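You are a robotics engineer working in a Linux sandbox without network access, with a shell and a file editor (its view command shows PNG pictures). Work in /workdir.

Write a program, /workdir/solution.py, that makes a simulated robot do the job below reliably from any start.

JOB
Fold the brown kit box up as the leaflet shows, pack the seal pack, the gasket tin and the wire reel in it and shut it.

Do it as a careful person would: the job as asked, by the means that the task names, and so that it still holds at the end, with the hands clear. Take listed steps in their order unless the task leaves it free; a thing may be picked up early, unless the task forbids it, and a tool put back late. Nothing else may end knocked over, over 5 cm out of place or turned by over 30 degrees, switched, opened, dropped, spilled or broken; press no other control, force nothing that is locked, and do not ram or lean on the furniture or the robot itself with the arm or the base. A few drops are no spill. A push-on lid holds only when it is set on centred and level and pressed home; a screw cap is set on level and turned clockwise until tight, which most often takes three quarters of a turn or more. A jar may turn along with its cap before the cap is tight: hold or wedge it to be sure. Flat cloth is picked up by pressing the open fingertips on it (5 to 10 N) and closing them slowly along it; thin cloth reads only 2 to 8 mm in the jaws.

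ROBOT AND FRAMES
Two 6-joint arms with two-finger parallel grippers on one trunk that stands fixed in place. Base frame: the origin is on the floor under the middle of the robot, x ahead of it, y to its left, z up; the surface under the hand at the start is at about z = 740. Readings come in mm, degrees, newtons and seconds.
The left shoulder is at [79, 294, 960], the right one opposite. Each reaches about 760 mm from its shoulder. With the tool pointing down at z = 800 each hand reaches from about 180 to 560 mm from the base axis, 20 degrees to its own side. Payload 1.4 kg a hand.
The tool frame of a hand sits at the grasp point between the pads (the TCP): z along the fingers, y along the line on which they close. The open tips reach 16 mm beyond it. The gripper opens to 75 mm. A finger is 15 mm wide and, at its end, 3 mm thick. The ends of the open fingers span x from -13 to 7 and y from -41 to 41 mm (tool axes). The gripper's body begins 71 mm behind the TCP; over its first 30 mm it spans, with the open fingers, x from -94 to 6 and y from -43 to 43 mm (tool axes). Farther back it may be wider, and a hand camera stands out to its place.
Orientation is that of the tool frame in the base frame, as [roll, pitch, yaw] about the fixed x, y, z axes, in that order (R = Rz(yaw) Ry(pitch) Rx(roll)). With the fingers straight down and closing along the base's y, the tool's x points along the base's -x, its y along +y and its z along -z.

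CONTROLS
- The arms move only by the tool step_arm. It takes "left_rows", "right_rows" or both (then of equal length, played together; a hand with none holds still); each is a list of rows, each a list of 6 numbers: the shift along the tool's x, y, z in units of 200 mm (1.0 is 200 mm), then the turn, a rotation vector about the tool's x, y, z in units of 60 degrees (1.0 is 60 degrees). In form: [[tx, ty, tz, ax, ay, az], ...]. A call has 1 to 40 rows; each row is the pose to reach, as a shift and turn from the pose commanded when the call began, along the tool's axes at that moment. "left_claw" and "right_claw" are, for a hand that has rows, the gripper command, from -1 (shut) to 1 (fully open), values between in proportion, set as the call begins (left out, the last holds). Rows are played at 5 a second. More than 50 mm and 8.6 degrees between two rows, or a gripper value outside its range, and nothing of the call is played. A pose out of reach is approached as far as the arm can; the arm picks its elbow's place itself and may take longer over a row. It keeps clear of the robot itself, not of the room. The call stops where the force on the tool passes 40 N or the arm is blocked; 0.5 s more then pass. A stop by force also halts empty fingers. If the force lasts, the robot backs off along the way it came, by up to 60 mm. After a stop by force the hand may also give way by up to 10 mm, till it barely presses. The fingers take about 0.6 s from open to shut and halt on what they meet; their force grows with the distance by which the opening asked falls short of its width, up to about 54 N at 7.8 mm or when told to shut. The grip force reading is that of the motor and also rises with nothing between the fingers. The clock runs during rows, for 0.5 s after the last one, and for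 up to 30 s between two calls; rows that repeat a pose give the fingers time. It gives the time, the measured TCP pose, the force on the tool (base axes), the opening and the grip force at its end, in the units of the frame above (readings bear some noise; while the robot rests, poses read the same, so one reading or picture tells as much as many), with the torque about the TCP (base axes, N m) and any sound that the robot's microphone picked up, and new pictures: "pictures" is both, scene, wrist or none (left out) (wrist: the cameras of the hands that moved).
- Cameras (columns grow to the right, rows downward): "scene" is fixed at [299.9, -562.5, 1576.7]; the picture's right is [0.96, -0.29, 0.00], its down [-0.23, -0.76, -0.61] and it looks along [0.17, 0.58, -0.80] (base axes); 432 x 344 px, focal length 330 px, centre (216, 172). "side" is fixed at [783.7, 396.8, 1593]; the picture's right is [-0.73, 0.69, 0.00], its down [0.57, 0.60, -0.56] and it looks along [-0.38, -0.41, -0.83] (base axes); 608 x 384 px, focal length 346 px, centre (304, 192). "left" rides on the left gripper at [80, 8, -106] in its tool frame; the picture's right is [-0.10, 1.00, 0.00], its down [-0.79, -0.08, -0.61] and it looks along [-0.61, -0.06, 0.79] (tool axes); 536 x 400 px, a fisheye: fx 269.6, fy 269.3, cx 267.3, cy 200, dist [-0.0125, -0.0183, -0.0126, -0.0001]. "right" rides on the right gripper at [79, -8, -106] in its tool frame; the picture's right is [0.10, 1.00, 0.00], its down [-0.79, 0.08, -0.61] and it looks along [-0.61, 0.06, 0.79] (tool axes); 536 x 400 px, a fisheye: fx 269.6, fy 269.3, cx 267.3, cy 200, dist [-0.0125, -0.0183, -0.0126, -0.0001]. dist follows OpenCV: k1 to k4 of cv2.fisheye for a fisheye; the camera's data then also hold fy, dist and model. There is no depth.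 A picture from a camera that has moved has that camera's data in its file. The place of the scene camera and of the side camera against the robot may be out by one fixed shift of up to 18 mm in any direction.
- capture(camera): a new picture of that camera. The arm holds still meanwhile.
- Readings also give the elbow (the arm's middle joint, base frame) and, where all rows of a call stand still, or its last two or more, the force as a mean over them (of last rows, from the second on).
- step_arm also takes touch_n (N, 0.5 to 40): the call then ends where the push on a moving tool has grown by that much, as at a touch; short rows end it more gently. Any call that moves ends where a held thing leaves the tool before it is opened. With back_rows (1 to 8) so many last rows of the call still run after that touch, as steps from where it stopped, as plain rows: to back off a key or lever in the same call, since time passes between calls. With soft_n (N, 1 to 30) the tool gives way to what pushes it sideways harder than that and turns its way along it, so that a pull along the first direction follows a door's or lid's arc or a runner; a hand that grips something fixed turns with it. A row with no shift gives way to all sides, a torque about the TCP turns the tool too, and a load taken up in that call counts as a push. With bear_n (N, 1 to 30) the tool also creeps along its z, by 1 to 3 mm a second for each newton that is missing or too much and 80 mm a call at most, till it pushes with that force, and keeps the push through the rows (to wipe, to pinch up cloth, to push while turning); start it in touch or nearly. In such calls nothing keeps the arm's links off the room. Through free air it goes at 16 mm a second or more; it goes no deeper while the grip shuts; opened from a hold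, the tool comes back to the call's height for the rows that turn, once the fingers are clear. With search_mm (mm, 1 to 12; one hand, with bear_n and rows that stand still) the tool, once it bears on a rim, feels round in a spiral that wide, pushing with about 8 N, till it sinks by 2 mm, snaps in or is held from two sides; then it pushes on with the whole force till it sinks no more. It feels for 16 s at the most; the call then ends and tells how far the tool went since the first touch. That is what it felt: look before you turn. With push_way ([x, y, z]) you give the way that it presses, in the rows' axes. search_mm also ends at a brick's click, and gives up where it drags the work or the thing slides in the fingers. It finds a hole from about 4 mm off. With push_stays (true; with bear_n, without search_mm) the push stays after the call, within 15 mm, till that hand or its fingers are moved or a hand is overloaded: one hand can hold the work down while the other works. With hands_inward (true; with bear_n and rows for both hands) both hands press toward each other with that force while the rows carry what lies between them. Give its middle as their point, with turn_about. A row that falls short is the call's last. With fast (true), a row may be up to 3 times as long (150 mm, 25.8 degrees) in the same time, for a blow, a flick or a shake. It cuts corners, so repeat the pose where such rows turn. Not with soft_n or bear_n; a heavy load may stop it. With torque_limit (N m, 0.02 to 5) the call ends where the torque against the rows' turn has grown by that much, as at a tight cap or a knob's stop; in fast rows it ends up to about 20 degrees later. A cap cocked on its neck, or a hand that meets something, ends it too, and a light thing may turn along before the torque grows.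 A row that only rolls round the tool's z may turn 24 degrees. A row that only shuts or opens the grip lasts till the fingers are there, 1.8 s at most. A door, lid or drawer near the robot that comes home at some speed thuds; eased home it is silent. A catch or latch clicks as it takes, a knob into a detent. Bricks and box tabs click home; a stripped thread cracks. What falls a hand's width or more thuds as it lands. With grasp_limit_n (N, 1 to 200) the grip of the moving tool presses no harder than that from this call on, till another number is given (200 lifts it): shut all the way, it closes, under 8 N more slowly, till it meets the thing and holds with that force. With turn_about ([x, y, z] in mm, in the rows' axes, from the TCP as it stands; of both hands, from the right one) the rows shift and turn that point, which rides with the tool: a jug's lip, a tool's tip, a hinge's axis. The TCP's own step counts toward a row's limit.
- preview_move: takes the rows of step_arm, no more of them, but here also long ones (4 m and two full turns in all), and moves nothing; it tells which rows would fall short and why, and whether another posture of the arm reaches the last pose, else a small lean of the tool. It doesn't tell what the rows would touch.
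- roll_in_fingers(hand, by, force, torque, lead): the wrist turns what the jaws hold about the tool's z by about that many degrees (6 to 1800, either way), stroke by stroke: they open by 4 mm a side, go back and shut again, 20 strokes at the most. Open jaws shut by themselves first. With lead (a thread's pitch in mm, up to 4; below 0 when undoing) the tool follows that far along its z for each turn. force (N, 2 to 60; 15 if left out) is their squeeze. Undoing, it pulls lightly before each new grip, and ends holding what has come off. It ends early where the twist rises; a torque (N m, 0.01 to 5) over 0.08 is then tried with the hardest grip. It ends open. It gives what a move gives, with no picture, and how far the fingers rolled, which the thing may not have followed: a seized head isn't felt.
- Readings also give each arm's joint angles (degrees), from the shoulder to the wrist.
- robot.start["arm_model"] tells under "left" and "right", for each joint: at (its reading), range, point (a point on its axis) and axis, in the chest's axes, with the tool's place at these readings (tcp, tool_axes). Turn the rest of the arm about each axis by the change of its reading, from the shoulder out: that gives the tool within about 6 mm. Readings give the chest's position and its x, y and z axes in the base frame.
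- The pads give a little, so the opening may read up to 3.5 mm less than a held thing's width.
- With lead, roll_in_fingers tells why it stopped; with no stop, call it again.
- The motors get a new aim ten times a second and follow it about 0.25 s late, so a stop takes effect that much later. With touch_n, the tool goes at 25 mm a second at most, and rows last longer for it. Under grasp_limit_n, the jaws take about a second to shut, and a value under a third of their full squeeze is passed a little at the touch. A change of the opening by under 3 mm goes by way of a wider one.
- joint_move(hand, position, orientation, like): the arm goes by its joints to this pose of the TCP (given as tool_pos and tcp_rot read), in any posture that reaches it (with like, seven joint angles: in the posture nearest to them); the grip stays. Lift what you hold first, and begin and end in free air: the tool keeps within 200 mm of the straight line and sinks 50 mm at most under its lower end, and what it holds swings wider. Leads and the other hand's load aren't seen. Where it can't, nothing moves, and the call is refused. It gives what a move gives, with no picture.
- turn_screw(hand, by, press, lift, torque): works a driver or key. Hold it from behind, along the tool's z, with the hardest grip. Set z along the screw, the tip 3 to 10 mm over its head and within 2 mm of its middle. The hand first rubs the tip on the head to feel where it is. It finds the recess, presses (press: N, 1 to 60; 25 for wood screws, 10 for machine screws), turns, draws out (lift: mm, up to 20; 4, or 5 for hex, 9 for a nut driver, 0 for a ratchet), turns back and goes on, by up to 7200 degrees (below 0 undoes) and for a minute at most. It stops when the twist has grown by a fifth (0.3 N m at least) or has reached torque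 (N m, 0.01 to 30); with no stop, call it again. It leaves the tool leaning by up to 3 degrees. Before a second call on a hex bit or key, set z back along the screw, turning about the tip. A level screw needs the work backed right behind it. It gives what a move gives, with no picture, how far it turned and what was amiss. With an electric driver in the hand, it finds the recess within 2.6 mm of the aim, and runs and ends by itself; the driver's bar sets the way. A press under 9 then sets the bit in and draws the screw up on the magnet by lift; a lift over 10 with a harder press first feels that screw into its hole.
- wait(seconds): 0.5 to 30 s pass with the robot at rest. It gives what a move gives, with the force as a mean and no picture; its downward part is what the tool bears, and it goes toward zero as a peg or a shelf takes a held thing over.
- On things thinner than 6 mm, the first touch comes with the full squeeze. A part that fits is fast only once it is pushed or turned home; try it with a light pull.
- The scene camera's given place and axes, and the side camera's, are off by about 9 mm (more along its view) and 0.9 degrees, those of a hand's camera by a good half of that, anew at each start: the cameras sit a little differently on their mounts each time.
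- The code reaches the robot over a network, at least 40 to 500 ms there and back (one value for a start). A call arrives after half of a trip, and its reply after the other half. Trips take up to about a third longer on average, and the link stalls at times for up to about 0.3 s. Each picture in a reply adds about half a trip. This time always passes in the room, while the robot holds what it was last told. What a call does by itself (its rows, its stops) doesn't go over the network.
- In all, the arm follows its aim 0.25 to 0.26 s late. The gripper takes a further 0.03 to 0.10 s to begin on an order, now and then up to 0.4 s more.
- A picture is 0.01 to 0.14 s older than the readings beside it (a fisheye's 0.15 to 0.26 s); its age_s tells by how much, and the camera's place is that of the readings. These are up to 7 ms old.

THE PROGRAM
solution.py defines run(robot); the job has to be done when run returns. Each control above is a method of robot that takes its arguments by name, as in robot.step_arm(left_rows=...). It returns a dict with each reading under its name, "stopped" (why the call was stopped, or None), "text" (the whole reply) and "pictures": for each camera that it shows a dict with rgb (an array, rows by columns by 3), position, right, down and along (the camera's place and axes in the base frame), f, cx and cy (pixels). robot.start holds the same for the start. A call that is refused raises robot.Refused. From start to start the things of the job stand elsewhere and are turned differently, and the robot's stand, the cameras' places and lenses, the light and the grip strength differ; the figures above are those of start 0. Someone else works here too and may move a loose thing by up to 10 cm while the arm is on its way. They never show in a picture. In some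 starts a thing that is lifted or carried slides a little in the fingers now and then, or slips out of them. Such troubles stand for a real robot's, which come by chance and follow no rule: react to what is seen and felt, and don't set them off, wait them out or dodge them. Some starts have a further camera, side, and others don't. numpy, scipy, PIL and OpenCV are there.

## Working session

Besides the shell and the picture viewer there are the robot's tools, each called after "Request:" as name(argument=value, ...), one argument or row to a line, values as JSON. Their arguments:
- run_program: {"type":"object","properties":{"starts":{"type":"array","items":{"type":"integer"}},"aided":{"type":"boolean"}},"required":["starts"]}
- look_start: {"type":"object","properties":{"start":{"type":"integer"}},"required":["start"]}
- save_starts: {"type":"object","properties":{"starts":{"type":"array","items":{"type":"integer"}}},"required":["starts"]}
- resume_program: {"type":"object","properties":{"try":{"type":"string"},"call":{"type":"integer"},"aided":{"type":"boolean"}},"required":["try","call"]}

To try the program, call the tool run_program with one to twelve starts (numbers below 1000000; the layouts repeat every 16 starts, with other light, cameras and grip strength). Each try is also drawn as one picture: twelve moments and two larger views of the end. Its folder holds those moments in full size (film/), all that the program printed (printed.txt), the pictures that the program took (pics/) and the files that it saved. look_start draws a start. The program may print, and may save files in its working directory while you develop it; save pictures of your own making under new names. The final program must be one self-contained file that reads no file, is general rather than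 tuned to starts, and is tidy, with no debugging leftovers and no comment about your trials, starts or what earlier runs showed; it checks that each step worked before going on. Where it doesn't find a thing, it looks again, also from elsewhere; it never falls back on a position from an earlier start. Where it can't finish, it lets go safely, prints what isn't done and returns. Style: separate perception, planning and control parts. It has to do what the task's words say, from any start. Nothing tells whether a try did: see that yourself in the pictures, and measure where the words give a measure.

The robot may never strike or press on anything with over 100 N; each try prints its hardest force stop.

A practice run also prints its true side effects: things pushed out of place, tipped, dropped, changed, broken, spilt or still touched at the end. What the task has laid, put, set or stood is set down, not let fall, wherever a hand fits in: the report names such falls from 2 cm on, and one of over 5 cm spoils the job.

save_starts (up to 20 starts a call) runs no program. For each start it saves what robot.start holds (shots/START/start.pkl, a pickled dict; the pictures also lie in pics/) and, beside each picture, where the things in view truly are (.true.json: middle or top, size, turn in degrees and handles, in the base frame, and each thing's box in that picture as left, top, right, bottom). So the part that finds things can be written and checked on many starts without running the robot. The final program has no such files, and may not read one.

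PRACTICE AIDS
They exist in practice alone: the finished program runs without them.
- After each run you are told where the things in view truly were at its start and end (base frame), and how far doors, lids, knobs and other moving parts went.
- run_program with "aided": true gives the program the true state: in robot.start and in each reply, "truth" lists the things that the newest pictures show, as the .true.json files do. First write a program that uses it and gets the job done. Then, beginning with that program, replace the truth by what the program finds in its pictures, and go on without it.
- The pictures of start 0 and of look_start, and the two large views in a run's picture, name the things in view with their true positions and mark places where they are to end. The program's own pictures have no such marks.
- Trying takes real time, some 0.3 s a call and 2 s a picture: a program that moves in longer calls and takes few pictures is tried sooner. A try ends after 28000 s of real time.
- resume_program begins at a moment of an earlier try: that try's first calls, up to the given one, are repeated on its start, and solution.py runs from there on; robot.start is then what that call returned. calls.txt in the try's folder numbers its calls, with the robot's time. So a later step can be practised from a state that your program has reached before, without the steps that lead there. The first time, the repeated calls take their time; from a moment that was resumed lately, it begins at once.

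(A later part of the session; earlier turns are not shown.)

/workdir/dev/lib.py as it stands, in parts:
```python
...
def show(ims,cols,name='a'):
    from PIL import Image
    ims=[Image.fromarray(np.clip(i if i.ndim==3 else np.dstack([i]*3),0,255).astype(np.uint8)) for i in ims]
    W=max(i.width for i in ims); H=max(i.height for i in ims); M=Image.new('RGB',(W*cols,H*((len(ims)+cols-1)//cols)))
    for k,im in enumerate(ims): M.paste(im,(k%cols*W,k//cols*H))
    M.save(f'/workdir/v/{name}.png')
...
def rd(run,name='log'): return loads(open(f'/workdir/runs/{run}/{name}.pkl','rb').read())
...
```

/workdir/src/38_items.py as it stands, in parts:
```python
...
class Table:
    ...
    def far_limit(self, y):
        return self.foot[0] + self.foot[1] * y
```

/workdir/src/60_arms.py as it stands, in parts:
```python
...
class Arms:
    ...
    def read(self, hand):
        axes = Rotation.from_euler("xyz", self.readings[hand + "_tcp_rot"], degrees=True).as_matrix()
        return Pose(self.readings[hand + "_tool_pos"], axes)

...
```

```bash
cd /workdir; cat src/80_job*; cat dev/rig.py dev/mk.py dev/e.py dev/lib.py dev/refit.py
```

```text
# ---------------------------------------------------------------- control: the job

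class Job:
    """The steps of the job in their order. Each is checked by eye, and tried again if it has not worked."""

    def __init__(self, robot):
        self.arms = Arms(robot)
        self.scene = Scene(self.arms)
        self.folder, self.packer = Folder(self.arms, self.scene), Packer(self.arms, self.scene)

    def steps(self):
        return [("find the blank and the items", self.scene.survey), ("make room", self.make_room),
                ("lay the blank ready", self.lay_ready), ("crease the sides", self.crease_sides),
                ("raise the sides", self.raise_sides), ("fold the ears in", self.fold_ears),
                ("raise the front wall", self.raise_front), ("lock the inner wall", self.lock_front),
                ("raise the back wall", self.raise_back), ("fold the wings", self.fold_wings),
                ("fold the flap", self.fold_flap), ("pack the items", self.pack), ("shut the lid", self.shut)]

    def achieve(self, done, move, expected, tries=3):
        """Repeats a move, which should give the expected angles, until the box is seen to be done."""
        for attempt in range(tries):
            if done(self.scene.box):
                return
            try:
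                move(attempt)
            except Mishap:
                self.arms.let_go()
            self.scene.inspect(expected)
        if not done(self.scene.box):
            raise Failed(f"it did not work in {tries} tries")

    def handle(self, item, done, targets, height):
        """Moves an item until it is seen to lie well."""
        for _ in range(5):
            if done(self.scene.places[item]):
                return
            with suppress(Mishap):
                self.packer.move(item, targets(), height)
            self.scene.locate(item)
        if not done(self.scene.places[item]):
            raise Failed(f"the {item.name} could not be moved")

    def make_room(self):
        scene = self.scene
        needed = needed_room(scene.box, work_place(scene.table))
        for item in ITEMS:
            def spots():
                found = parking_spots(item, scene.places, scene.table, needed)
                if not found:
                    raise Failed(f"there is no room for the {item.name}")
                return [Pose(spot, turn(Z, yaw) @ scene.places[item].R) for spot in found[:12:4] for yaw in (0, 40, -40, 90, -90)]
            self.handle(item, lambda place: needed.distance(place.p) > radius_of(item) - 4, spots, 35)

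    def drag_to(self, goal):
        def there(box):
            return np.less(np.abs((box["x"] - goal.p[0], box["y"] - goal.p[1], box["yaw"])), (6, 15, 3)).all()
        self.achieve(there, lambda attempt: self.folder.drag(goal), {}, 4)

    def lay_ready(self):
        self.drag_to(work_place(self.scene.table))
        self.scene.calibrate()

    def crease_sides(self):
        self.achieve(lambda box: flap_height(box) > 14, self.folder.lift_lid, {"back wall": 0, "lid": 11, "flap": 2}, 6)
        self.achieve(lambda box: min(box[side(NEAR)], box[side(FAR)]) > 13, self.folder.crease_sides,
                     {side(NEAR): 22, side(FAR): 22, "lid": 11, "flap": 17, "y": self.scene.box["y"] + 15})

    def raise_sides(self):
        for s in (FAR, NEAR):
            self.achieve(lambda box: box[side(s)] > 75, partial(self.folder.raise_side, s), {side(s): 82})
        box = self.scene.box
        if box["x"] < 416:
            self.drag_to(table_pose(422, 20, 0))

    def fold_ears(self):
        for t, least, rest in ((FRONT, 72, 85), (BACK, 84, 91)):
            for s in (FAR, NEAR):
                self.achieve(lambda box: box[ear(s, t)] > least, partial(self.folder.fold_ear, s, t), {ear(s, t): rest, side(s): 84})

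    def raise_front(self):
        self.achieve(lambda box: box["front wall"] > 4, self.folder.crease_front, {"front wall": 10})
        self.achieve(lambda box: box["front wall"] > 35, self.folder.raise_front, {"front wall": 52, "wall top": 34, "inner wall": 14})

    def lock_front(self):
        locked = {"front wall": 90, "wall top": 81, "inner wall": 99, side(NEAR): 89, side(FAR): 89,
                  ear(NEAR, FRONT): 90, ear(FAR, FRONT): 90}
        self.achieve(lambda box: box["front wall"] > 83 and box["wall top"] + box["inner wall"] > 165, self.folder.lock_front, locked)

    def raise_back(self):
        self.achieve(lambda box: box["back wall"] + box["lid"] > 40, self.folder.raise_back, {"back wall": 30, "lid": 23, "flap": 10})

    def attitude(self):
        return {name: self.scene.box[name] for name in ("back wall", "lid")}

    def fold_wings(self):
        for s in (NEAR, FAR):
            self.achieve(lambda box: box[wing(s)] > 70, partial(self.folder.fold_wing, s), {wing(s): 84, **self.attitude()})
        for s in (FAR, NEAR):
            with suppress(Mishap):
                self.folder.set_wing(s, 0)
            self.scene.inspect({wing(s): 90, **self.attitude()})

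    def fold_flap(self):
        self.achieve(lambda box: box["flap"] > 40, self.folder.fold_flap, {"back wall": 6, "lid": 22, "flap": 52})

    def pack(self):
        scene = self.scene
        for item in ITEMS:
            def spots():
                yaws = range(0, 360, 20 if is_round(item) else 180)
                return [scene.box.pose @ Pose((*SPOTS[item], CARD), turn(Z, yaw)) for yaw in yaws]
            self.handle(item, lambda place: is_packed(item, place, scene.box), spots, 70)
        scene.inspect(self.attitude())

    def shut(self):
        self.achieve(lambda box: box["back wall"] + box["lid"] > 174, self.folder.shut, {"back wall": 88, "lid": 94, "flap": 85})


def run(robot):
    job = Job(robot)
    steps = job.steps()
    try:
        while steps:
            steps[0][1]()
            del steps[0]
    except (Failed, Mishap, robot.Refused) as trouble:
        print(f"Not done: {', '.join(name for name, _ in steps)} ({trouble}).")
        job.arms.let_go()
    with suppress(Mishap, robot.Refused):
        job.arms.travel(dict.fromkeys(HANDS), dict.fromkeys(HANDS, 75))


import pickle, time, base64, io, sys, zlib
np.set_printoptions(precision=1, suppress=True, linewidth=170)
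TN={'right side':'near side','left side':'far side','right front ear':'near front ear','left front ear':'far front ear','right back ear':'near back ear','left back ear':'far back ear','front wall':'front wall','wall top':'wall top','inner wall':'inner wall','back wall':'back wall','lid':'lid','lid flap':'flap','right lid wing':'near wing','left lid wing':'far wing'}
AB=dict(zip(TN.values(),'nS fS nFE fFE nBE fBE FW WT IW BW LID FL nW fW'.split()))
def say(*a,**k):
    if DEV[0]:
        with open('dev.txt','a') as f: print(*a,file=f,**k)
    else: print(*a,**k)
DEV=[False]
class _P(pickle.Pickler):
    def persistent_id(s,o):
        if isinstance(o,Proxy): return 'ROBOT'
        return o.__name__ if isinstance(o,(type,type(vec))) and globals().get(o.__name__) is o and o.__module__==Pose.__module__ else None
class _U(pickle.Unpickler):
    def persistent_load(s,p): return s.robot if p=='ROBOT' else globals()[p]
def dumps(o): b=io.BytesIO(); _P(b).dump(o); return b.getvalue()
def loads(b,robot=None): u=_U(io.BytesIO(b)); u.robot=robot; return u.load()
Item.__module__=Shot.__module__=Sighting.__module__=Pose.__module__
class Proxy:
    """counts calls, keeps truth, prints odd reply lines"""
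    def __init__(s,robot,calls=0): s.robot=robot; s.start=robot.start; s.Refused=robot.Refused; s.calls=calls; s.truth={}; s.clock=0; s.note(robot.start)
    def note(s,rep):
        s.clock=rep.get('clock',s.clock)
        for t in rep.get('truth') or []: s.truth[t['name']]=dict(t,call=s.calls)
    def __getattr__(s,control):
        def call(**kw):
            rep=getattr(s.robot,control)(**kw); s.calls+=1; s.note(rep)
            if control!='capture':
                extra=[l[:110] for l in rep['text'].split('\n') if not l.startswith(('left_','right_','chest','clock','left joints','right joints','stops so far','hardest press'))]
                if extra: say('  #',s.calls,extra)
            return rep
        return call
    def box(s,since=0):
        b=s.truth.get('brown kit box')
        if not b: return {}
        v=dict(x=b['centre'][0],y=b['centre'][1],yaw=b['yaw']%360-180)
        v.update({n:s.truth['brown kit box '+k]['now'] for k,n in TN.items() if s.truth.get('brown kit box '+k,{'call':-1})['call']>=since})
        return v
LOG=[]
_shoot=Eyes.shoot
def shoot(s,hand):
    shot=_shoot(s,hand); r=s.arms.robot
    LOG.append(dict(call=r.calls,shot=shot,truth=dict(r.truth),box=r.box(),pose=s.arms.kinematics[hand].camera_pose(shot.posture),white=s.white[hand],tint=s.card_tint[hand],tool=s.arms.tool(hand))); return shot
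Eyes.shoot=shoot
_cal=calibrate
def calibrate(k,g):
    r=_cal(k,g); say('calib',[len(x) for x in g],'misfit %.2f'%r[2]); return r
def dump(): open('log.pkl','wb').write(dumps(LOG))
def xyy(b): return vec(b['x'],b['y'],b['yaw'])

INS=[]; FITS=[]
_ins=Scene.inspect; _fit=Fit.__init__
def fit_init(s,*a,**k): _fit(s,*a,**k); FITS.append(s)
Fit.__init__=fit_init
def inspect(s,expected=None):
    r=s.arms.robot; n=len(LOG); before=s.box; c=r.calls; FITS.clear()
    try: _ins(s,expected)
    finally:
        T=r.box(c); q=[f.quality for f in FITS if f.box is s.box]
        INS.append(dict(shots=list(range(n,len(LOG))),before=before,expected=expected or {},box=s.box,truth=r.box()))
        show=[k for k in Box.NAMES[3:] if k in (expected or {}) or k in T and abs(T[k]-s.box[k])>3.5]
        say(f'[{r.calls}] t{r.clock:.0f} n{len(LOG)-n} q%.2f'%(q[0] if q else -max(f.quality for f in FITS)),'at %.0f,%.0f,%.1f'%tuple(xyy(s.box)),
            'err %.1f,%.1f,%.1f'%tuple(xyy(s.box)-xyy(r.box())) if T else '',' '.join(f"{AB[k]}={s.box[k]:.0f}/{T.get(k,np.nan):.0f}" for k in show))
Scene.inspect=inspect
_loc=Scene.locate
def locate(s,item):
    n=len(LOG); c=_loc(s,item); t=s.arms.robot.truth.get(item.name)
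    say(f'[{s.arms.robot.calls}] n{len(LOG)-n}',item.name,s.places[item].p[:2],'true',t and vec(*t['centre'])); return c
Scene.locate=locate
_mi=Mishap.__init__
def mi(s,*a):
    _mi(s,*a); f=sys._getframe(1); ch=[]
    while f and len(ch)<4: ch.append(f'{f.f_code.co_name}:{f.f_lineno}'); f=f.f_back
    say('  MISHAP',a,ch)
Mishap.__init__=mi
def dump(): open('log.pkl','wb').write(dumps(LOG)); open('ins.pkl','wb').write(dumps(INS))
def dev_run(robot,last=99,hook=None):
    import traceback
    DEV[0]=True; r=Proxy(robot); k=0; t0=time.time()
    if 'STATE' in globals(): job,k,r.calls,r.truth=loads(STATE,r)
    else: job=Job(r)
    try:
        if hook: hook(job)
        for k,(name,step) in list(enumerate(job.steps()))[k:last+1]:
            open(f'state_{k}.pkl','wb').write(dumps((job,k,r.calls,r.truth))); say(f'== {k} {name} call {r.calls} real {time.time()-t0:.0f}'); step()
        else: k+=1; open(f'state_{k}.pkl','wb').write(dumps((job,k,r.calls,r.truth)))
    except Exception as e:
        say(traceback.format_exc()[-900:] if not isinstance(e,Failed) else ('FAILED',e))
    say(f'== end {k} call {r.calls} clock {r.clock:.0f} real {time.time()-t0:.0f}'); print('reached',k); dump()
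import sys,glob,base64,zlib
# mk.py [exp.py [state.pkl...]]   (no argument: the final program)
s=''.join(open(f).read() for f in sorted(glob.glob('/workdir/src/*.py')))
if len(sys.argv)>1:
    s+=open('/workdir/dev/rig.py').read()
    if len(sys.argv)>2: s+='\nSTATE=zlib.decompress(base64.b64decode(%r))\n'%base64.b64encode(zlib.compress(open(sys.argv[2],'rb').read()))
    s+=open(sys.argv[1]).read()
compile(s,'s','exec'); open('/workdir/solution.py','w').write(s)
def run(robot): dev_run(robot)
import glob
for f in sorted(glob.glob('/workdir/src/*.py'))+['/workdir/dev/rig.py']: exec(compile(open(f).read(),f,'exec'))
def start(i): return pickle.load(open(f'/workdir/shots/{i}/start.pkl','rb'))
KIN={h:Kinematics(start(12),h) for h in HANDS}; BOX=table_pose(430,20,0)
RT=Router(KIN)
def arm(h,T,w,B,q=None):
    k=KIN[h]; P=Push(B@T,B.R@T.force,T.point); q=k.joints_for(P,q); qc=q+k.strain(q,P); sp=hand_spheres(w)
    return q,RT.body(h,q,sp),RT.body(h,qc,sp)
def apart(L,R,B=BOX,wl=0,wr=0):
    a=arm('left',L,wl,B); b=arm('right',R,wr,B); return round(RT.apart(a[1],b[1])),round(RT.apart(a[2],b[2]))
def room(h,T,w,B,ang=None,fingers=False):
    q,b,bc=arm(h,T,w,B); RT.blocks=[]
    if ang is not None: RT.avoid_box(Box(dict(ang,x=B.p[0],y=B.p[1],yaw=to_rotvec(B.R)[2])))
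    sp=hand_spheres(w); keep=np.r_[(sp[:,2]<-50)|fingers,np.ones(10,bool)]
    stand=(distance_to_block(bc[0],*RT.STAND)-bc[1]).min()
    return round(RT.room((b[0][keep],b[1][keep]))),round(stand),round((B@T).gap(KIN[h].chain(q)[0])[1])
import json
def truth(i):
    T={}
    for f in glob.glob(f'/workdir/shots/{i}/**/*.true.json',recursive=True):
        d=json.load(open(f)); d=d if isinstance(d,list) else d['things']
        for t in d: T[t['name']]=t
    return T
def show(ims,cols,name='a'):
    from PIL import Image
    ims=[Image.fromarray(np.clip(i if i.ndim==3 else np.dstack([i]*3),0,255).astype(np.uint8)) for i in ims]
    W=max(i.width for i in ims); H=max(i.height for i in ims); M=Image.new('RGB',(W*cols,H*((len(ims)+cols-1)//cols)))
    for k,im in enumerate(ims): M.paste(im,(k%cols*W,k//cols*H))
    M.save(f'/workdir/v/{name}.png')
def log(run): return pickle.load(open(glob.glob(f'/workdir/runs/{run}_*/log.pkl')[0],'rb'))
def draw(cam,box,eye=None,reach=3):
    im=np.clip(cam.rgb,0,255).astype(np.uint8).copy(); c=Contour(cam,box,eye or cam.pose); o=c.offsets(cam,reach)
    for p,a,k in zip(c.pixels,c.contrast!=0,o):
        cv2.circle(im,(int(round(p[0]*4)),int(round(p[1]*4))),4,((0,80,255) if a else (0,200,0)) if abs(k)<1.6 else (255,0,0),-1,cv2.LINE_AA,2)
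    return im
def cardim(cam): return np.dstack([(cam.card+1)*127]*2+[np.where(cam.clear>0,(cam.card+1)*127,120)])
def rd(run,name='log'): return loads(open(f'/workdir/runs/{run}/{name}.pkl','rb').read())
def cam_of(e,eyes=None):
    if eyes: return eyes.develop(e['shot'])
    c=Camera(e['shot'].picture,e['pose'],e['white'],e['tint']); ce,ra=e['shot'].robot; k=np.linalg.norm(ce-c.pose.p,axis=1)>ra+25; c.robot=ce[k],ra[k]; return c
def true_to_mine(run):
    eyes=rd(run,'state_b'); L=rd(run); e,b,m=_cal(eyes.arms.kinematics,eyes.groups); return eyes,L,b.pose@Box(L[-1]['box']).pose.inverse()
def ins_cams(run,cache={}):
    if run not in cache: cache[run]=rd(run),rd(run,'ins')
    L,I=cache[run]; return [(i,[cam_of(L[k]) for k in i['shots']],L[i['shots'][-1]]['call']) for i in I]
exec(open('/workdir/dev/lib.py').read())
def refit(run,lo=0,hi=9999,tol=3.5,ims=None,want=()):
    prev=None
    for i,c,n in ins_cams(run):
        if not lo<=n<=hi: continue
        before=i['before'] if prev is None else i['before'].changed({k:prev[k] for k in Box.NAMES[3:]})
        ex=dict(i['expected']); T=i['truth']
        if 'back wall' in ex and 'flap' not in ex and prev: ex.update({k:prev[k] for k in ('back wall','lid')})
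        t=time.time(); f=measure_box(c,before,ex); prev=f.box
        print(n,'q%.2f %.0fs'%(f.quality,time.time()-t),' '.join(f"{AB[k]}={f.box[k]:.0f}/{T.get(k,np.nan):.0f}" for k in Box.NAMES[3:] if k in ex or abs(T.get(k,f.box[k])-f.box[k])>tol))
        if n in want: ims+=[draw(k,f.box,e) for k,e in zip(c,f.eyes)]
if __name__=='__main__' and len(sys.argv)>1:
    ims=[]; refit(sys.argv[1],int(sys.argv[2]),int(sys.argv[3]),ims=ims,want=[int(a) for a in sys.argv[4:]])
    if ims: show([cv2.resize(i,None,fx=.75,fy=.75,interpolation=cv2.INTER_AREA) for i in ims],4)
```

```bash
cd /workdir; cat runs/056_start1/dev.txt; cat runs/056_start12/dev.txt | tail -50; cat dev/dry.py
```

```text
== 0 find the blank and the items call 0 real 0
calib [6] misfit 0.56
[12] n2 seal pack [499. 223.] true [503. 232. 750.]
[15] n2 gasket tin [615. 192.] true [624. 199. 749.]
[18] n2 wire reel [ 527. -509.] true [ 545. -496.  749.]
== 1 make room call 18 real 84
[31] n2 seal pack [405. 333.] true [413. 337. 750.]
[44] n2 gasket tin [619. 268.] true [623. 280. 749.]
== 2 lay the blank ready call 44 real 189
[51] t122 n2 q0.88 at 458,-13,-0.1 err -11.0,-11.9,-1.1 
[58] t140 n2 q0.88 at 456,-7,0.4 err -10.6,-11.5,-1.6 
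calib [6, 10] misfit 0.96
== 3 crease the sides call 73 real 307
[86] t194 n2 q0.88 at 459,-4,0.9 err -8.3,-8.8,-1.1 BW=1/-0 LID=11/12 FL=1/1
[117] t278 n2 q0.88 at 459,20,-0.6 err -7.9,-8.6,-0.6 LID=10/11 FL=16/16 nS=24/24 fS=20/20
== 4 raise the sides call 117 real 539
[134] t318 n2 q0.88 at 458,20,-0.3 err -7.6,-9.0,-1.3 fS=77/79
[154] t360 n2 q0.88 at 456,20,-0.4 err -8.7,-9.4,-1.4 nS=79/79
== 5 fold the ears in call 154 real 690
[167] t394 n2 q0.89 at 457,20,-0.6 err -8.0,-10.4,-1.6 fS=75/79 fFE=89/87
[180] t426 n2 q0.87 at 457,22,-2.0 err -8.5,-9.9,-1.0 nS=81/79 nFE=80/86
[193] t464 n2 q0.83 at 455,21,-2.7 err -8.0,-10.2,-0.7 nFE=80/86 fS=74/79 fBE=88/87
[206] t499 n2 q0.89 at 454,19,-0.8 err -7.8,-9.4,-0.8 nS=79/80 nFE=80/86 nBE=91/87 fS=75/79
== 6 raise the front wall call 206 real 976
[219] t531 n2 q0.90 at 453,18,-0.7 err -7.8,-9.6,-0.7 FW=8/7 nFE=80/85 nBE=91/87 fS=75/79
[236] t567 n2 q0.90 at 453,18,-0.6 err -7.9,-9.6,-0.6 FW=52/52 WT=22/38 IW=20/2 nFE=80/86 nBE=91/87 fS=76/79
== 7 lock the inner wall call 236 real 1106
  # 246 ['heard: click, click']
[252] t604 n2 q0.84 at 453,19,-0.9 err -5.9,-8.9,-0.9 FW=87/90 WT=68/80 IW=103/99 nS=88/90 nFE=82/90 nBE=91/84 fS=90/89 fFE=85/90
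== 8 raise the back wall call 252 real 1181
[265] t636 n2 q0.72 at 453,38,1.0 err -5.6,-8.2,-1.0 WT=68/80 BW=30/30 LID=18/23 FL=26/-3 nFE=82/90 fFE=85/90
== 9 fold the wings call 265 real 1241
[279] t671 n2 q0.66 at 454,54,1.9 err -5.3,-9.8,-1.1 WT=68/80 BW=26/nan LID=10/17 FL=26/-3 nFE=82/90 nW=85/87 fFE=85/90
[293] t706 n2 q0.70 at 452,69,2.5 err -5.7,-9.3,-0.5 WT=68/80 IW=103/99 BW=8/nan LID=16/19 FL=26/-4 nFE=82/90 fFE=85/90 fW=7/79
  MISHAP ('the pinch missed',) ['pinch:1550', 'fold_wing:1694', 'achieve:1857', 'fold_wings:1929']
[304] t734 n2 q0.72 at 450,89,2.4 err -4.8,-8.3,-0.6 WT=67/80 IW=103/99 BW=14/nan LID=8/18 FL=25/-4 nFE=82/90 fFE=85/90 fW=76/79
  # 310 ['stopped in row 2 (right hand): the held thing left the tool; the commanded pose is now the measured one']
  MISHAP ('stopped in row 2 (right hand): the held thing left the tool; the commanded pose is now the measured one',) ['play:1372', 'follow:1313', 'set_wing:1707', 'fold_wings:1932']
[316] t762 n2 q0.68 at 454,87,3.2 err -3.9,-8.2,-0.8 WT=67/80 IW=103/99 BW=19/nan LID=10/23 FL=25/-3 nFE=82/90 fFE=85/90 fW=78/80
[330] t806 n2 q0.67 at 454,111,12.2 err -3.7,-8.9,-0.8 WT=67/80 IW=103/99 BW=17/10 LID=8/21 FL=25/-1 nFE=82/90 nW=91/88 fFE=85/90
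== 10 fold the flap call 330 real 1565
[341] t831 n2 q0.77 at 455,111,11.9 err -4.4,-8.4,-1.1 WT=67/80 IW=103/99 BW=5/nan LID=23/23 FL=49/53 nFE=82/90 fFE=84/90 fW=77/80
== 11 pack the items call 341 real 1615
  MISHAP ('the item is not in the hand',) ['check_hold:1817', 'move:1786', 'handle:1870', 'pack:1944']
[350] n2 seal pack [412. 331.] true [413. 337. 750.]
  MISHAP ('the item is not in the hand',) ['check_hold:1817', 'move:1786', 'handle:1870', 'pack:1944']
[359] n2 seal pack [413. 330.] true [413. 337. 750.]
  MISHAP ('the item is not in the hand',) ['check_hold:1817', 'move:1786', 'handle:1870', 'pack:1944']
[368] n2 seal pack [413. 331.] true [413. 337. 750.]
  MISHAP ('the item is not in the hand',) ['check_hold:1817', 'move:1786', 'handle:1870', 'pack:1944']
[377] n2 seal pack [412. 331.] true [413. 337. 750.]
  MISHAP ('the item is not in the hand',) ['check_hold:1817', 'move:1786', 'handle:1870', 'pack:1944']
[386] n2 seal pack [413. 331.] true [413. 337. 750.]
('FAILED', Failed('the seal pack could not be moved'))
== end 11 call 386 clock 929 real 1769
calib [6] misfit 0.73
[12] n2 seal pack [350. 299.] true [353. 302. 750.]
[15] n2 gasket tin [556. 322.] true [560. 323. 749.]
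[18] n2 wire reel [ 315. -403.] true [ 328. -395.  749.]
== 1 make room call 18 real 82
== 2 lay the blank ready call 18 real 82
[25] t63 n2 q0.90 at 421,21,2.8 err -5.8,-0.9,-1.2 
[32] t83 n2 q0.89 at 423,15,1.9 err -6.1,-0.8,-1.1 
calib [6, 10] misfit 0.79
== 3 crease the sides call 47 real 205
[60] t145 n2 q0.92 at 420,17,2.6 err -8.6,-0.3,-0.4 BW=1/-0 LID=9/10 FL=1/1
[91] t233 n2 q0.90 at 419,34,1.5 err -9.6,-0.6,-0.5 LID=11/12 FL=18/18 nS=24/22 fS=21/21
== 4 raise the sides call 91 real 451
[108] t271 n2 q0.91 at 419,34,1.6 err -8.7,-0.6,-0.4 fS=78/79
[129] t317 n2 q0.88 at 419,34,1.5 err -9.3,-0.9,-0.5 nS=80/79
== 5 fold the ears in call 129 real 604
[142] t351 n2 q0.89 at 419,35,1.7 err -9.4,-0.1,-0.3 fS=79/80 fFE=85/86
[155] t384 n2 q0.92 at 419,37,-0.0 err -8.5,-0.6,-0.0 nS=78/80 nFE=78/86
[168] t422 n2 q0.92 at 419,37,-0.3 err -9.2,-0.3,-0.3 nFE=78/86 fS=79/80 fBE=88/89
[181] t459 n2 q0.93 at 418,35,0.3 err -8.5,-0.7,-0.7 nS=78/80 nFE=78/86 nBE=3/88
  MISHAP ('the pinch missed',) ['pinch:1550', 'fold_ear:1630', 'achieve:1857', 'fold_ears:1910']
[191] t482 n2 q0.91 at 418,35,0.3 err -8.7,-0.8,-0.7 nS=78/80 nFE=78/86 nBE=91/88
== 6 raise the front wall call 191 real 933
[204] t512 n2 q0.92 at 418,35,0.2 err -9.1,-1.2,-0.8 FW=7/6 nFE=78/86
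[221] t549 n2 q0.92 at 418,35,0.3 err -9.4,-1.4,-0.7 FW=53/54 WT=23/34 IW=16/2 nFE=78/86
== 7 lock the inner wall call 221 real 1069
[237] t586 n2 q0.85 at 420,34,-0.1 err -7.2,-0.9,-0.1 FW=88/90 WT=68/73 IW=102/106 nS=85/88 nFE=86/90 fS=90/88 fFE=85/90
== 8 raise the back wall call 237 real 1141
[250] t619 n2 q0.79 at 419,54,0.6 err -7.0,-0.5,-0.4 WT=68/74 BW=28/28 LID=22/23 FL=-0/-2 nFE=86/90 fFE=85/90
== 9 fold the wings call 250 real 1209
[264] t655 n2 q0.85 at 417,68,0.7 err -7.0,-0.9,-0.3 WT=68/75 BW=22/nan LID=21/20 nFE=86/90 nW=82/87 fFE=85/90
[278] t692 n2 q0.87 at 414,82,0.2 err -8.1,-1.2,0.2 WT=68/76 BW=15/nan LID=19/20 nS=85/88 nFE=86/90 nW=83/87 fFE=85/90 fW=80/81
  # 283 ['stopped in row 2 (right hand): the held thing left the tool; the commanded pose is now the measured one']
  MISHAP ('stopped in row 2 (right hand): the held thing left the tool; the commanded pose is now the measured one',) ['play:1372', 'follow:1313', 'set_wing:1707', 'fold_wings:1932']
[289] t716 n2 q0.87 at 408,84,-6.0 err -7.7,-1.3,-0.0 WT=68/76 BW=19/19 LID=23/24 nS=85/88 nFE=86/90 nW=83/87 fFE=85/90 fW=81/81
[303] t756 n2 q0.85 at 416,111,2.0 err -8.2,-0.7,-1.0 WT=67/76 BW=15/17 LID=25/23 nFE=86/90 nW=87/88 fFE=85/90
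== 10 fold the flap call 303 real 1470
[314] t780 n2 q0.86 at 418,110,1.8 err -6.7,-1.5,-0.2 WT=67/76 BW=5/nan LID=23/22 FL=50/53 nFE=85/90 fFE=85/90
== 11 pack the items call 314 real 1517
  MISHAP ('the item is not in the hand',) ['check_hold:1817', 'move:1789', 'handle:1870', 'pack:1944']
[324] n2 seal pack [334. 297.] true [341. 297. 750.]
[341] n4 seal pack [467. 115.] true [476.  86. 753.]
  MISHAP ('the item is not in the hand',) ['check_hold:1817', 'move:1786', 'handle:1870', 'pack:1944']
[352] n2 seal pack [468.  84.] true [476.  86. 753.]
  MISHAP ('the item is not in the hand',) ['check_hold:1817', 'move:1786', 'handle:1870', 'pack:1944']
[361] n2 seal pack [468.  84.] true [476.  86. 753.]
  MISHAP ('the item is not in the hand',) ['check_hold:1817', 'move:1786', 'handle:1870', 'pack:1944']
[370] n2 seal pack [468.  84.] true [476.  86. 753.]
('FAILED', Failed('the seal pack could not be moved'))
== end 11 call 370 clock 913 real 1729
exec(open('/workdir/dev/lib.py').read())
import inspect as _i
class DryRobot:
    def __init__(s,i): s.start=start(i)
STAT={}
def note(**k):
    f=[x.function for x in _i.stack(0) if x.filename.endswith(('70_folder.py','75_packer.py','67_scene.py')) and x.function not in('pin','pinned','pinch','release','unpin','__enter__')]
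    d=STAT.setdefault((f[-1] if f else '?')+TAG[0],{})
    ln=[x.lineno for x in _i.stack(0) if f and x.function==f[-1]]
    for n,v in k.items(): d[n]=min(d.get(n,(1e9,)),(v,ln[0] if ln else 0,str(KK[0])))
TAG=['']; KK=[0]
class DryArms(Arms):
    def __init__(s,r):
        Arms.__init__(s,r); s.q={h:Arms.joints(s,h) for h in HANDS}; s.qc=dict(s.q); s.w={h:75 for h in HANDS}; s.t=0
    def joints(s,h): return s.q[h]
    def opening(s,h): return s.w[h]
    def wait(s,t): s.t+=t
    def check(s,**more):
        b={h:s.router.body(h,s.q[h],hand_spheres(s.w[h])) for h in HANDS}; c={h:s.router.body(h,s.qc[h],hand_spheres(s.w[h])) for h in HANDS}
        big={h:(b[h][0][b[h][1]>12],b[h][1][b[h][1]>12]) for h in HANDS}
        lf=s.router.blocks[-1]
        note(apart=min(s.router.apart(b['left'],b['right']),s.router.apart(c['left'],c['right'])),stand=min((distance_to_block(x[0],*Router.STAND)-x[1]).min() for x in b.values()),
             table=min((x[0][:,2]-740-x[1]).min() for x in big.values()),leaf=min((distance_to_block(lf[0](x[0]),*lf[1:])-x[1]).min() for x in b.values()),**more); return b
    def follow(s,paths,openings=None,step=30,hold=0,**o):
        for h,w in (openings or {}).items(): s.w[h]=max(w,2.6) if 'grasp_limit_n' not in o else max(w,40)
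        for k in range(max(len(p) for p in paths.values())):
            KK[0]=k
            for h,p in paths.items():
                if k<len(p):
                    K=s.kinematics[h]; q=K.joints_for(p[k],s.q[h]); j=np.abs(q-s.q[h]).max(); s.q[h]=q; s.qc[h]=q+K.strain(q,p[k]); T=K.true_pose(q)
                    note(mm=-np.linalg.norm(T(TIP)-p[k](TIP)),deg=-T.gap(p[k])[1],jump=-j)
            s.check()
    def travel(s,goals,openings=None,hold=1):
        KK[0]='goal'; want=goals; goals={h:s.router.rest(h) if p is None else s.kinematics[h].joints_for(p) for h,p in goals.items()}
        sp={h:np.vstack([hand_spheres(max(s.w[h],(openings or {}).get(h,0))),s.loads[h]]) for h in HANDS}; plan=s.router.plan(s.q,goals,sp); s.w.update(openings or {})
        for h,p in want.items():
            if p: T=s.kinematics[h].true_pose(goals[h]); note(mm=-np.linalg.norm(T(TIP)-p(TIP)),deg=-T.gap(p)[1])
        for k in range(len(plan['left'])):
            KK[0]=f't{k}/{len(plan["left"])}'; s.q={h:plan[h][k] for h in HANDS}; s.qc=dict(s.q); b=s.check(); note(trav=min(s.router.room(b[h]) for h in goals))
class T0:
    edge=(190,0); foot=(700,0); near_limit=Table.near_limit; far_limit=Table.far_limit; clutter=Region(np.zeros(Region.GRID.shape[:2])); not_bare=Region(Region.GRID[...,0]<220)
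def dry_job(i,x,y,yaw=0,foot=(700,0),**ang):
    job=Job.__new__(Job); job.arms=A=DryArms(DryRobot(i)); job.scene=S=Scene(A); job.folder=Folder(A,S); job.packer=Packer(A,S)
    S.table=T0(); S.table.foot=foot; S.update(Box(dict(x=x,y=y,yaw=yaw,**ang))); STAT.clear()
    def ins(expected=None):
        S.update(S.box.changed(expected or {})); TAG[0]=''; A.travel(box_views(S.box)[0],dict.fromkeys(HANDS,75))
    S.inspect=ins; return job
def report():
    for k,d in STAT.items():
        lim=dict(apart=30,stand=10,table=4,leaf=8,mm=-2,deg=-6,jump=-45,trav=3); bad={n:f'{v[0]:.0f}@{v[1]}:{v[2]}' for n,v in d.items() if v[0]<lim[n]}
        if bad: print('  ',k,bad)
```

```bash
cd /workdir; cat runs/056_start11/dev.txt; cat > /tmp/a.py <<'E'
exec(open('/workdir/dev/lib.py').read())
job,k,c,t=rd('056_start11','state_4'); T=job.scene.table; print(T.edge,T.foot,[T.far_limit(y) for y in(-260,-140,0,140)])
E
python3 /tmp/a.py; ls runs/056_start11 runs/056_start11/film
```

```text
== 0 find the blank and the items call 0 real 0
calib [6] misfit 0.51
[12] n2 seal pack [276. 230.] true [272. 235. 750.]
[15] n2 gasket tin [448. 259.] true [443. 264. 749.]
[18] n2 wire reel [ 333. -473.] true [ 350. -468.  749.]
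== 1 make room call 18 real 78
[32] n2 seal pack [266. 305.] true [260. 309. 750.]
[45] n2 gasket tin [485. 306.] true [478. 313. 749.]
== 2 lay the blank ready call 45 real 168
[52] t112 n2 q0.89 at 380,-9,4.9 err -0.6,-4.0,-2.1 
[59] t131 n2 q0.89 at 389,-1,2.2 err -0.1,-4.3,-1.8 
calib [6, 10] misfit 0.87
== 3 crease the sides call 74 real 293
[87] t187 n2 q0.89 at 387,0,3.1 err -2.2,-3.6,-0.9 BW=0/-0 LID=3/3 FL=0/1
[100] t216 n2 q0.89 at 387,1,3.1 err -2.3,-3.3,-0.9 BW=1/-0 LID=10/11 FL=1/1
[131] t296 n2 q0.88 at 382,16,1.9 err -1.6,-2.5,-1.1 LID=10/10 FL=18/18 nS=23/20 fS=19/20
== 4 raise the sides call 131 real 573
[148] t331 n2 q0.87 at 382,16,1.9 err -2.1,-4.1,-1.1 fS=79/78
[167] t372 n2 q0.84 at 382,16,1.9 err -1.4,-3.4,-1.1 nS=23/74
[190] t416 n2 q0.87 at 380,15,1.9 err -2.7,-3.6,-1.1 nS=79/80
[197] t435 n2 q0.80 at 411,19,0.6 err -2.3,-3.7,-1.4 
[204] t453 n2 q0.82 at 413,19,0.3 err -1.7,-3.8,-0.7 
[211] t471 n2 q0.82 at 415,19,0.2 err -2.1,-4.0,-0.8 
[218] t490 n2 q0.84 at 415,19,0.2 err -2.2,-3.7,-0.8 
('FAILED', Failed('it did not work in 4 tries'))
== end 4 call 218 clock 490 real 920
(np.float64(189.5), np.float64(0.020000000000000184)) (np.float64(555.8), np.float64(0.1400000000000003)) [np.float64(519.3999999999999), np.float64(536.1999999999999), np.float64(555.8), np.float64(575.4)]
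runs/056_start11:
calls.txt
dev.txt
film
film.png
ins.pkl
log.pkl
pics
printed.txt
solution.py
state_0.pkl
state_1.pkl
state_2.pkl
state_3.pkl
state_4.pkl

runs/056_start11/film:
00_0s.png
01_37s.png
02_56s.png
03_87s.png
04_112s.png
05_139s.png
06_187s.png
07_222s.png
08_280s.png
09_350s.png
10_416s.png
11_490s.png
```

```bash
cd /workdir; cat > /tmp/a.py <<'E'
exec(open('/workdir/dev/lib.py').read())
L=rd('056_start11'); show([e['shot'].picture['rgb'] for e in L[-2:]]+[cv2.imread('/workdir/runs/056_start11/film/11_490s.png')[...,::-1][:400,:536]],3)
print(cv2.imread('/workdir/runs/056_start11/film/11_490s.png').shape)
E
python3 /tmp/a.py
```

```text
(400, 640, 3)
```

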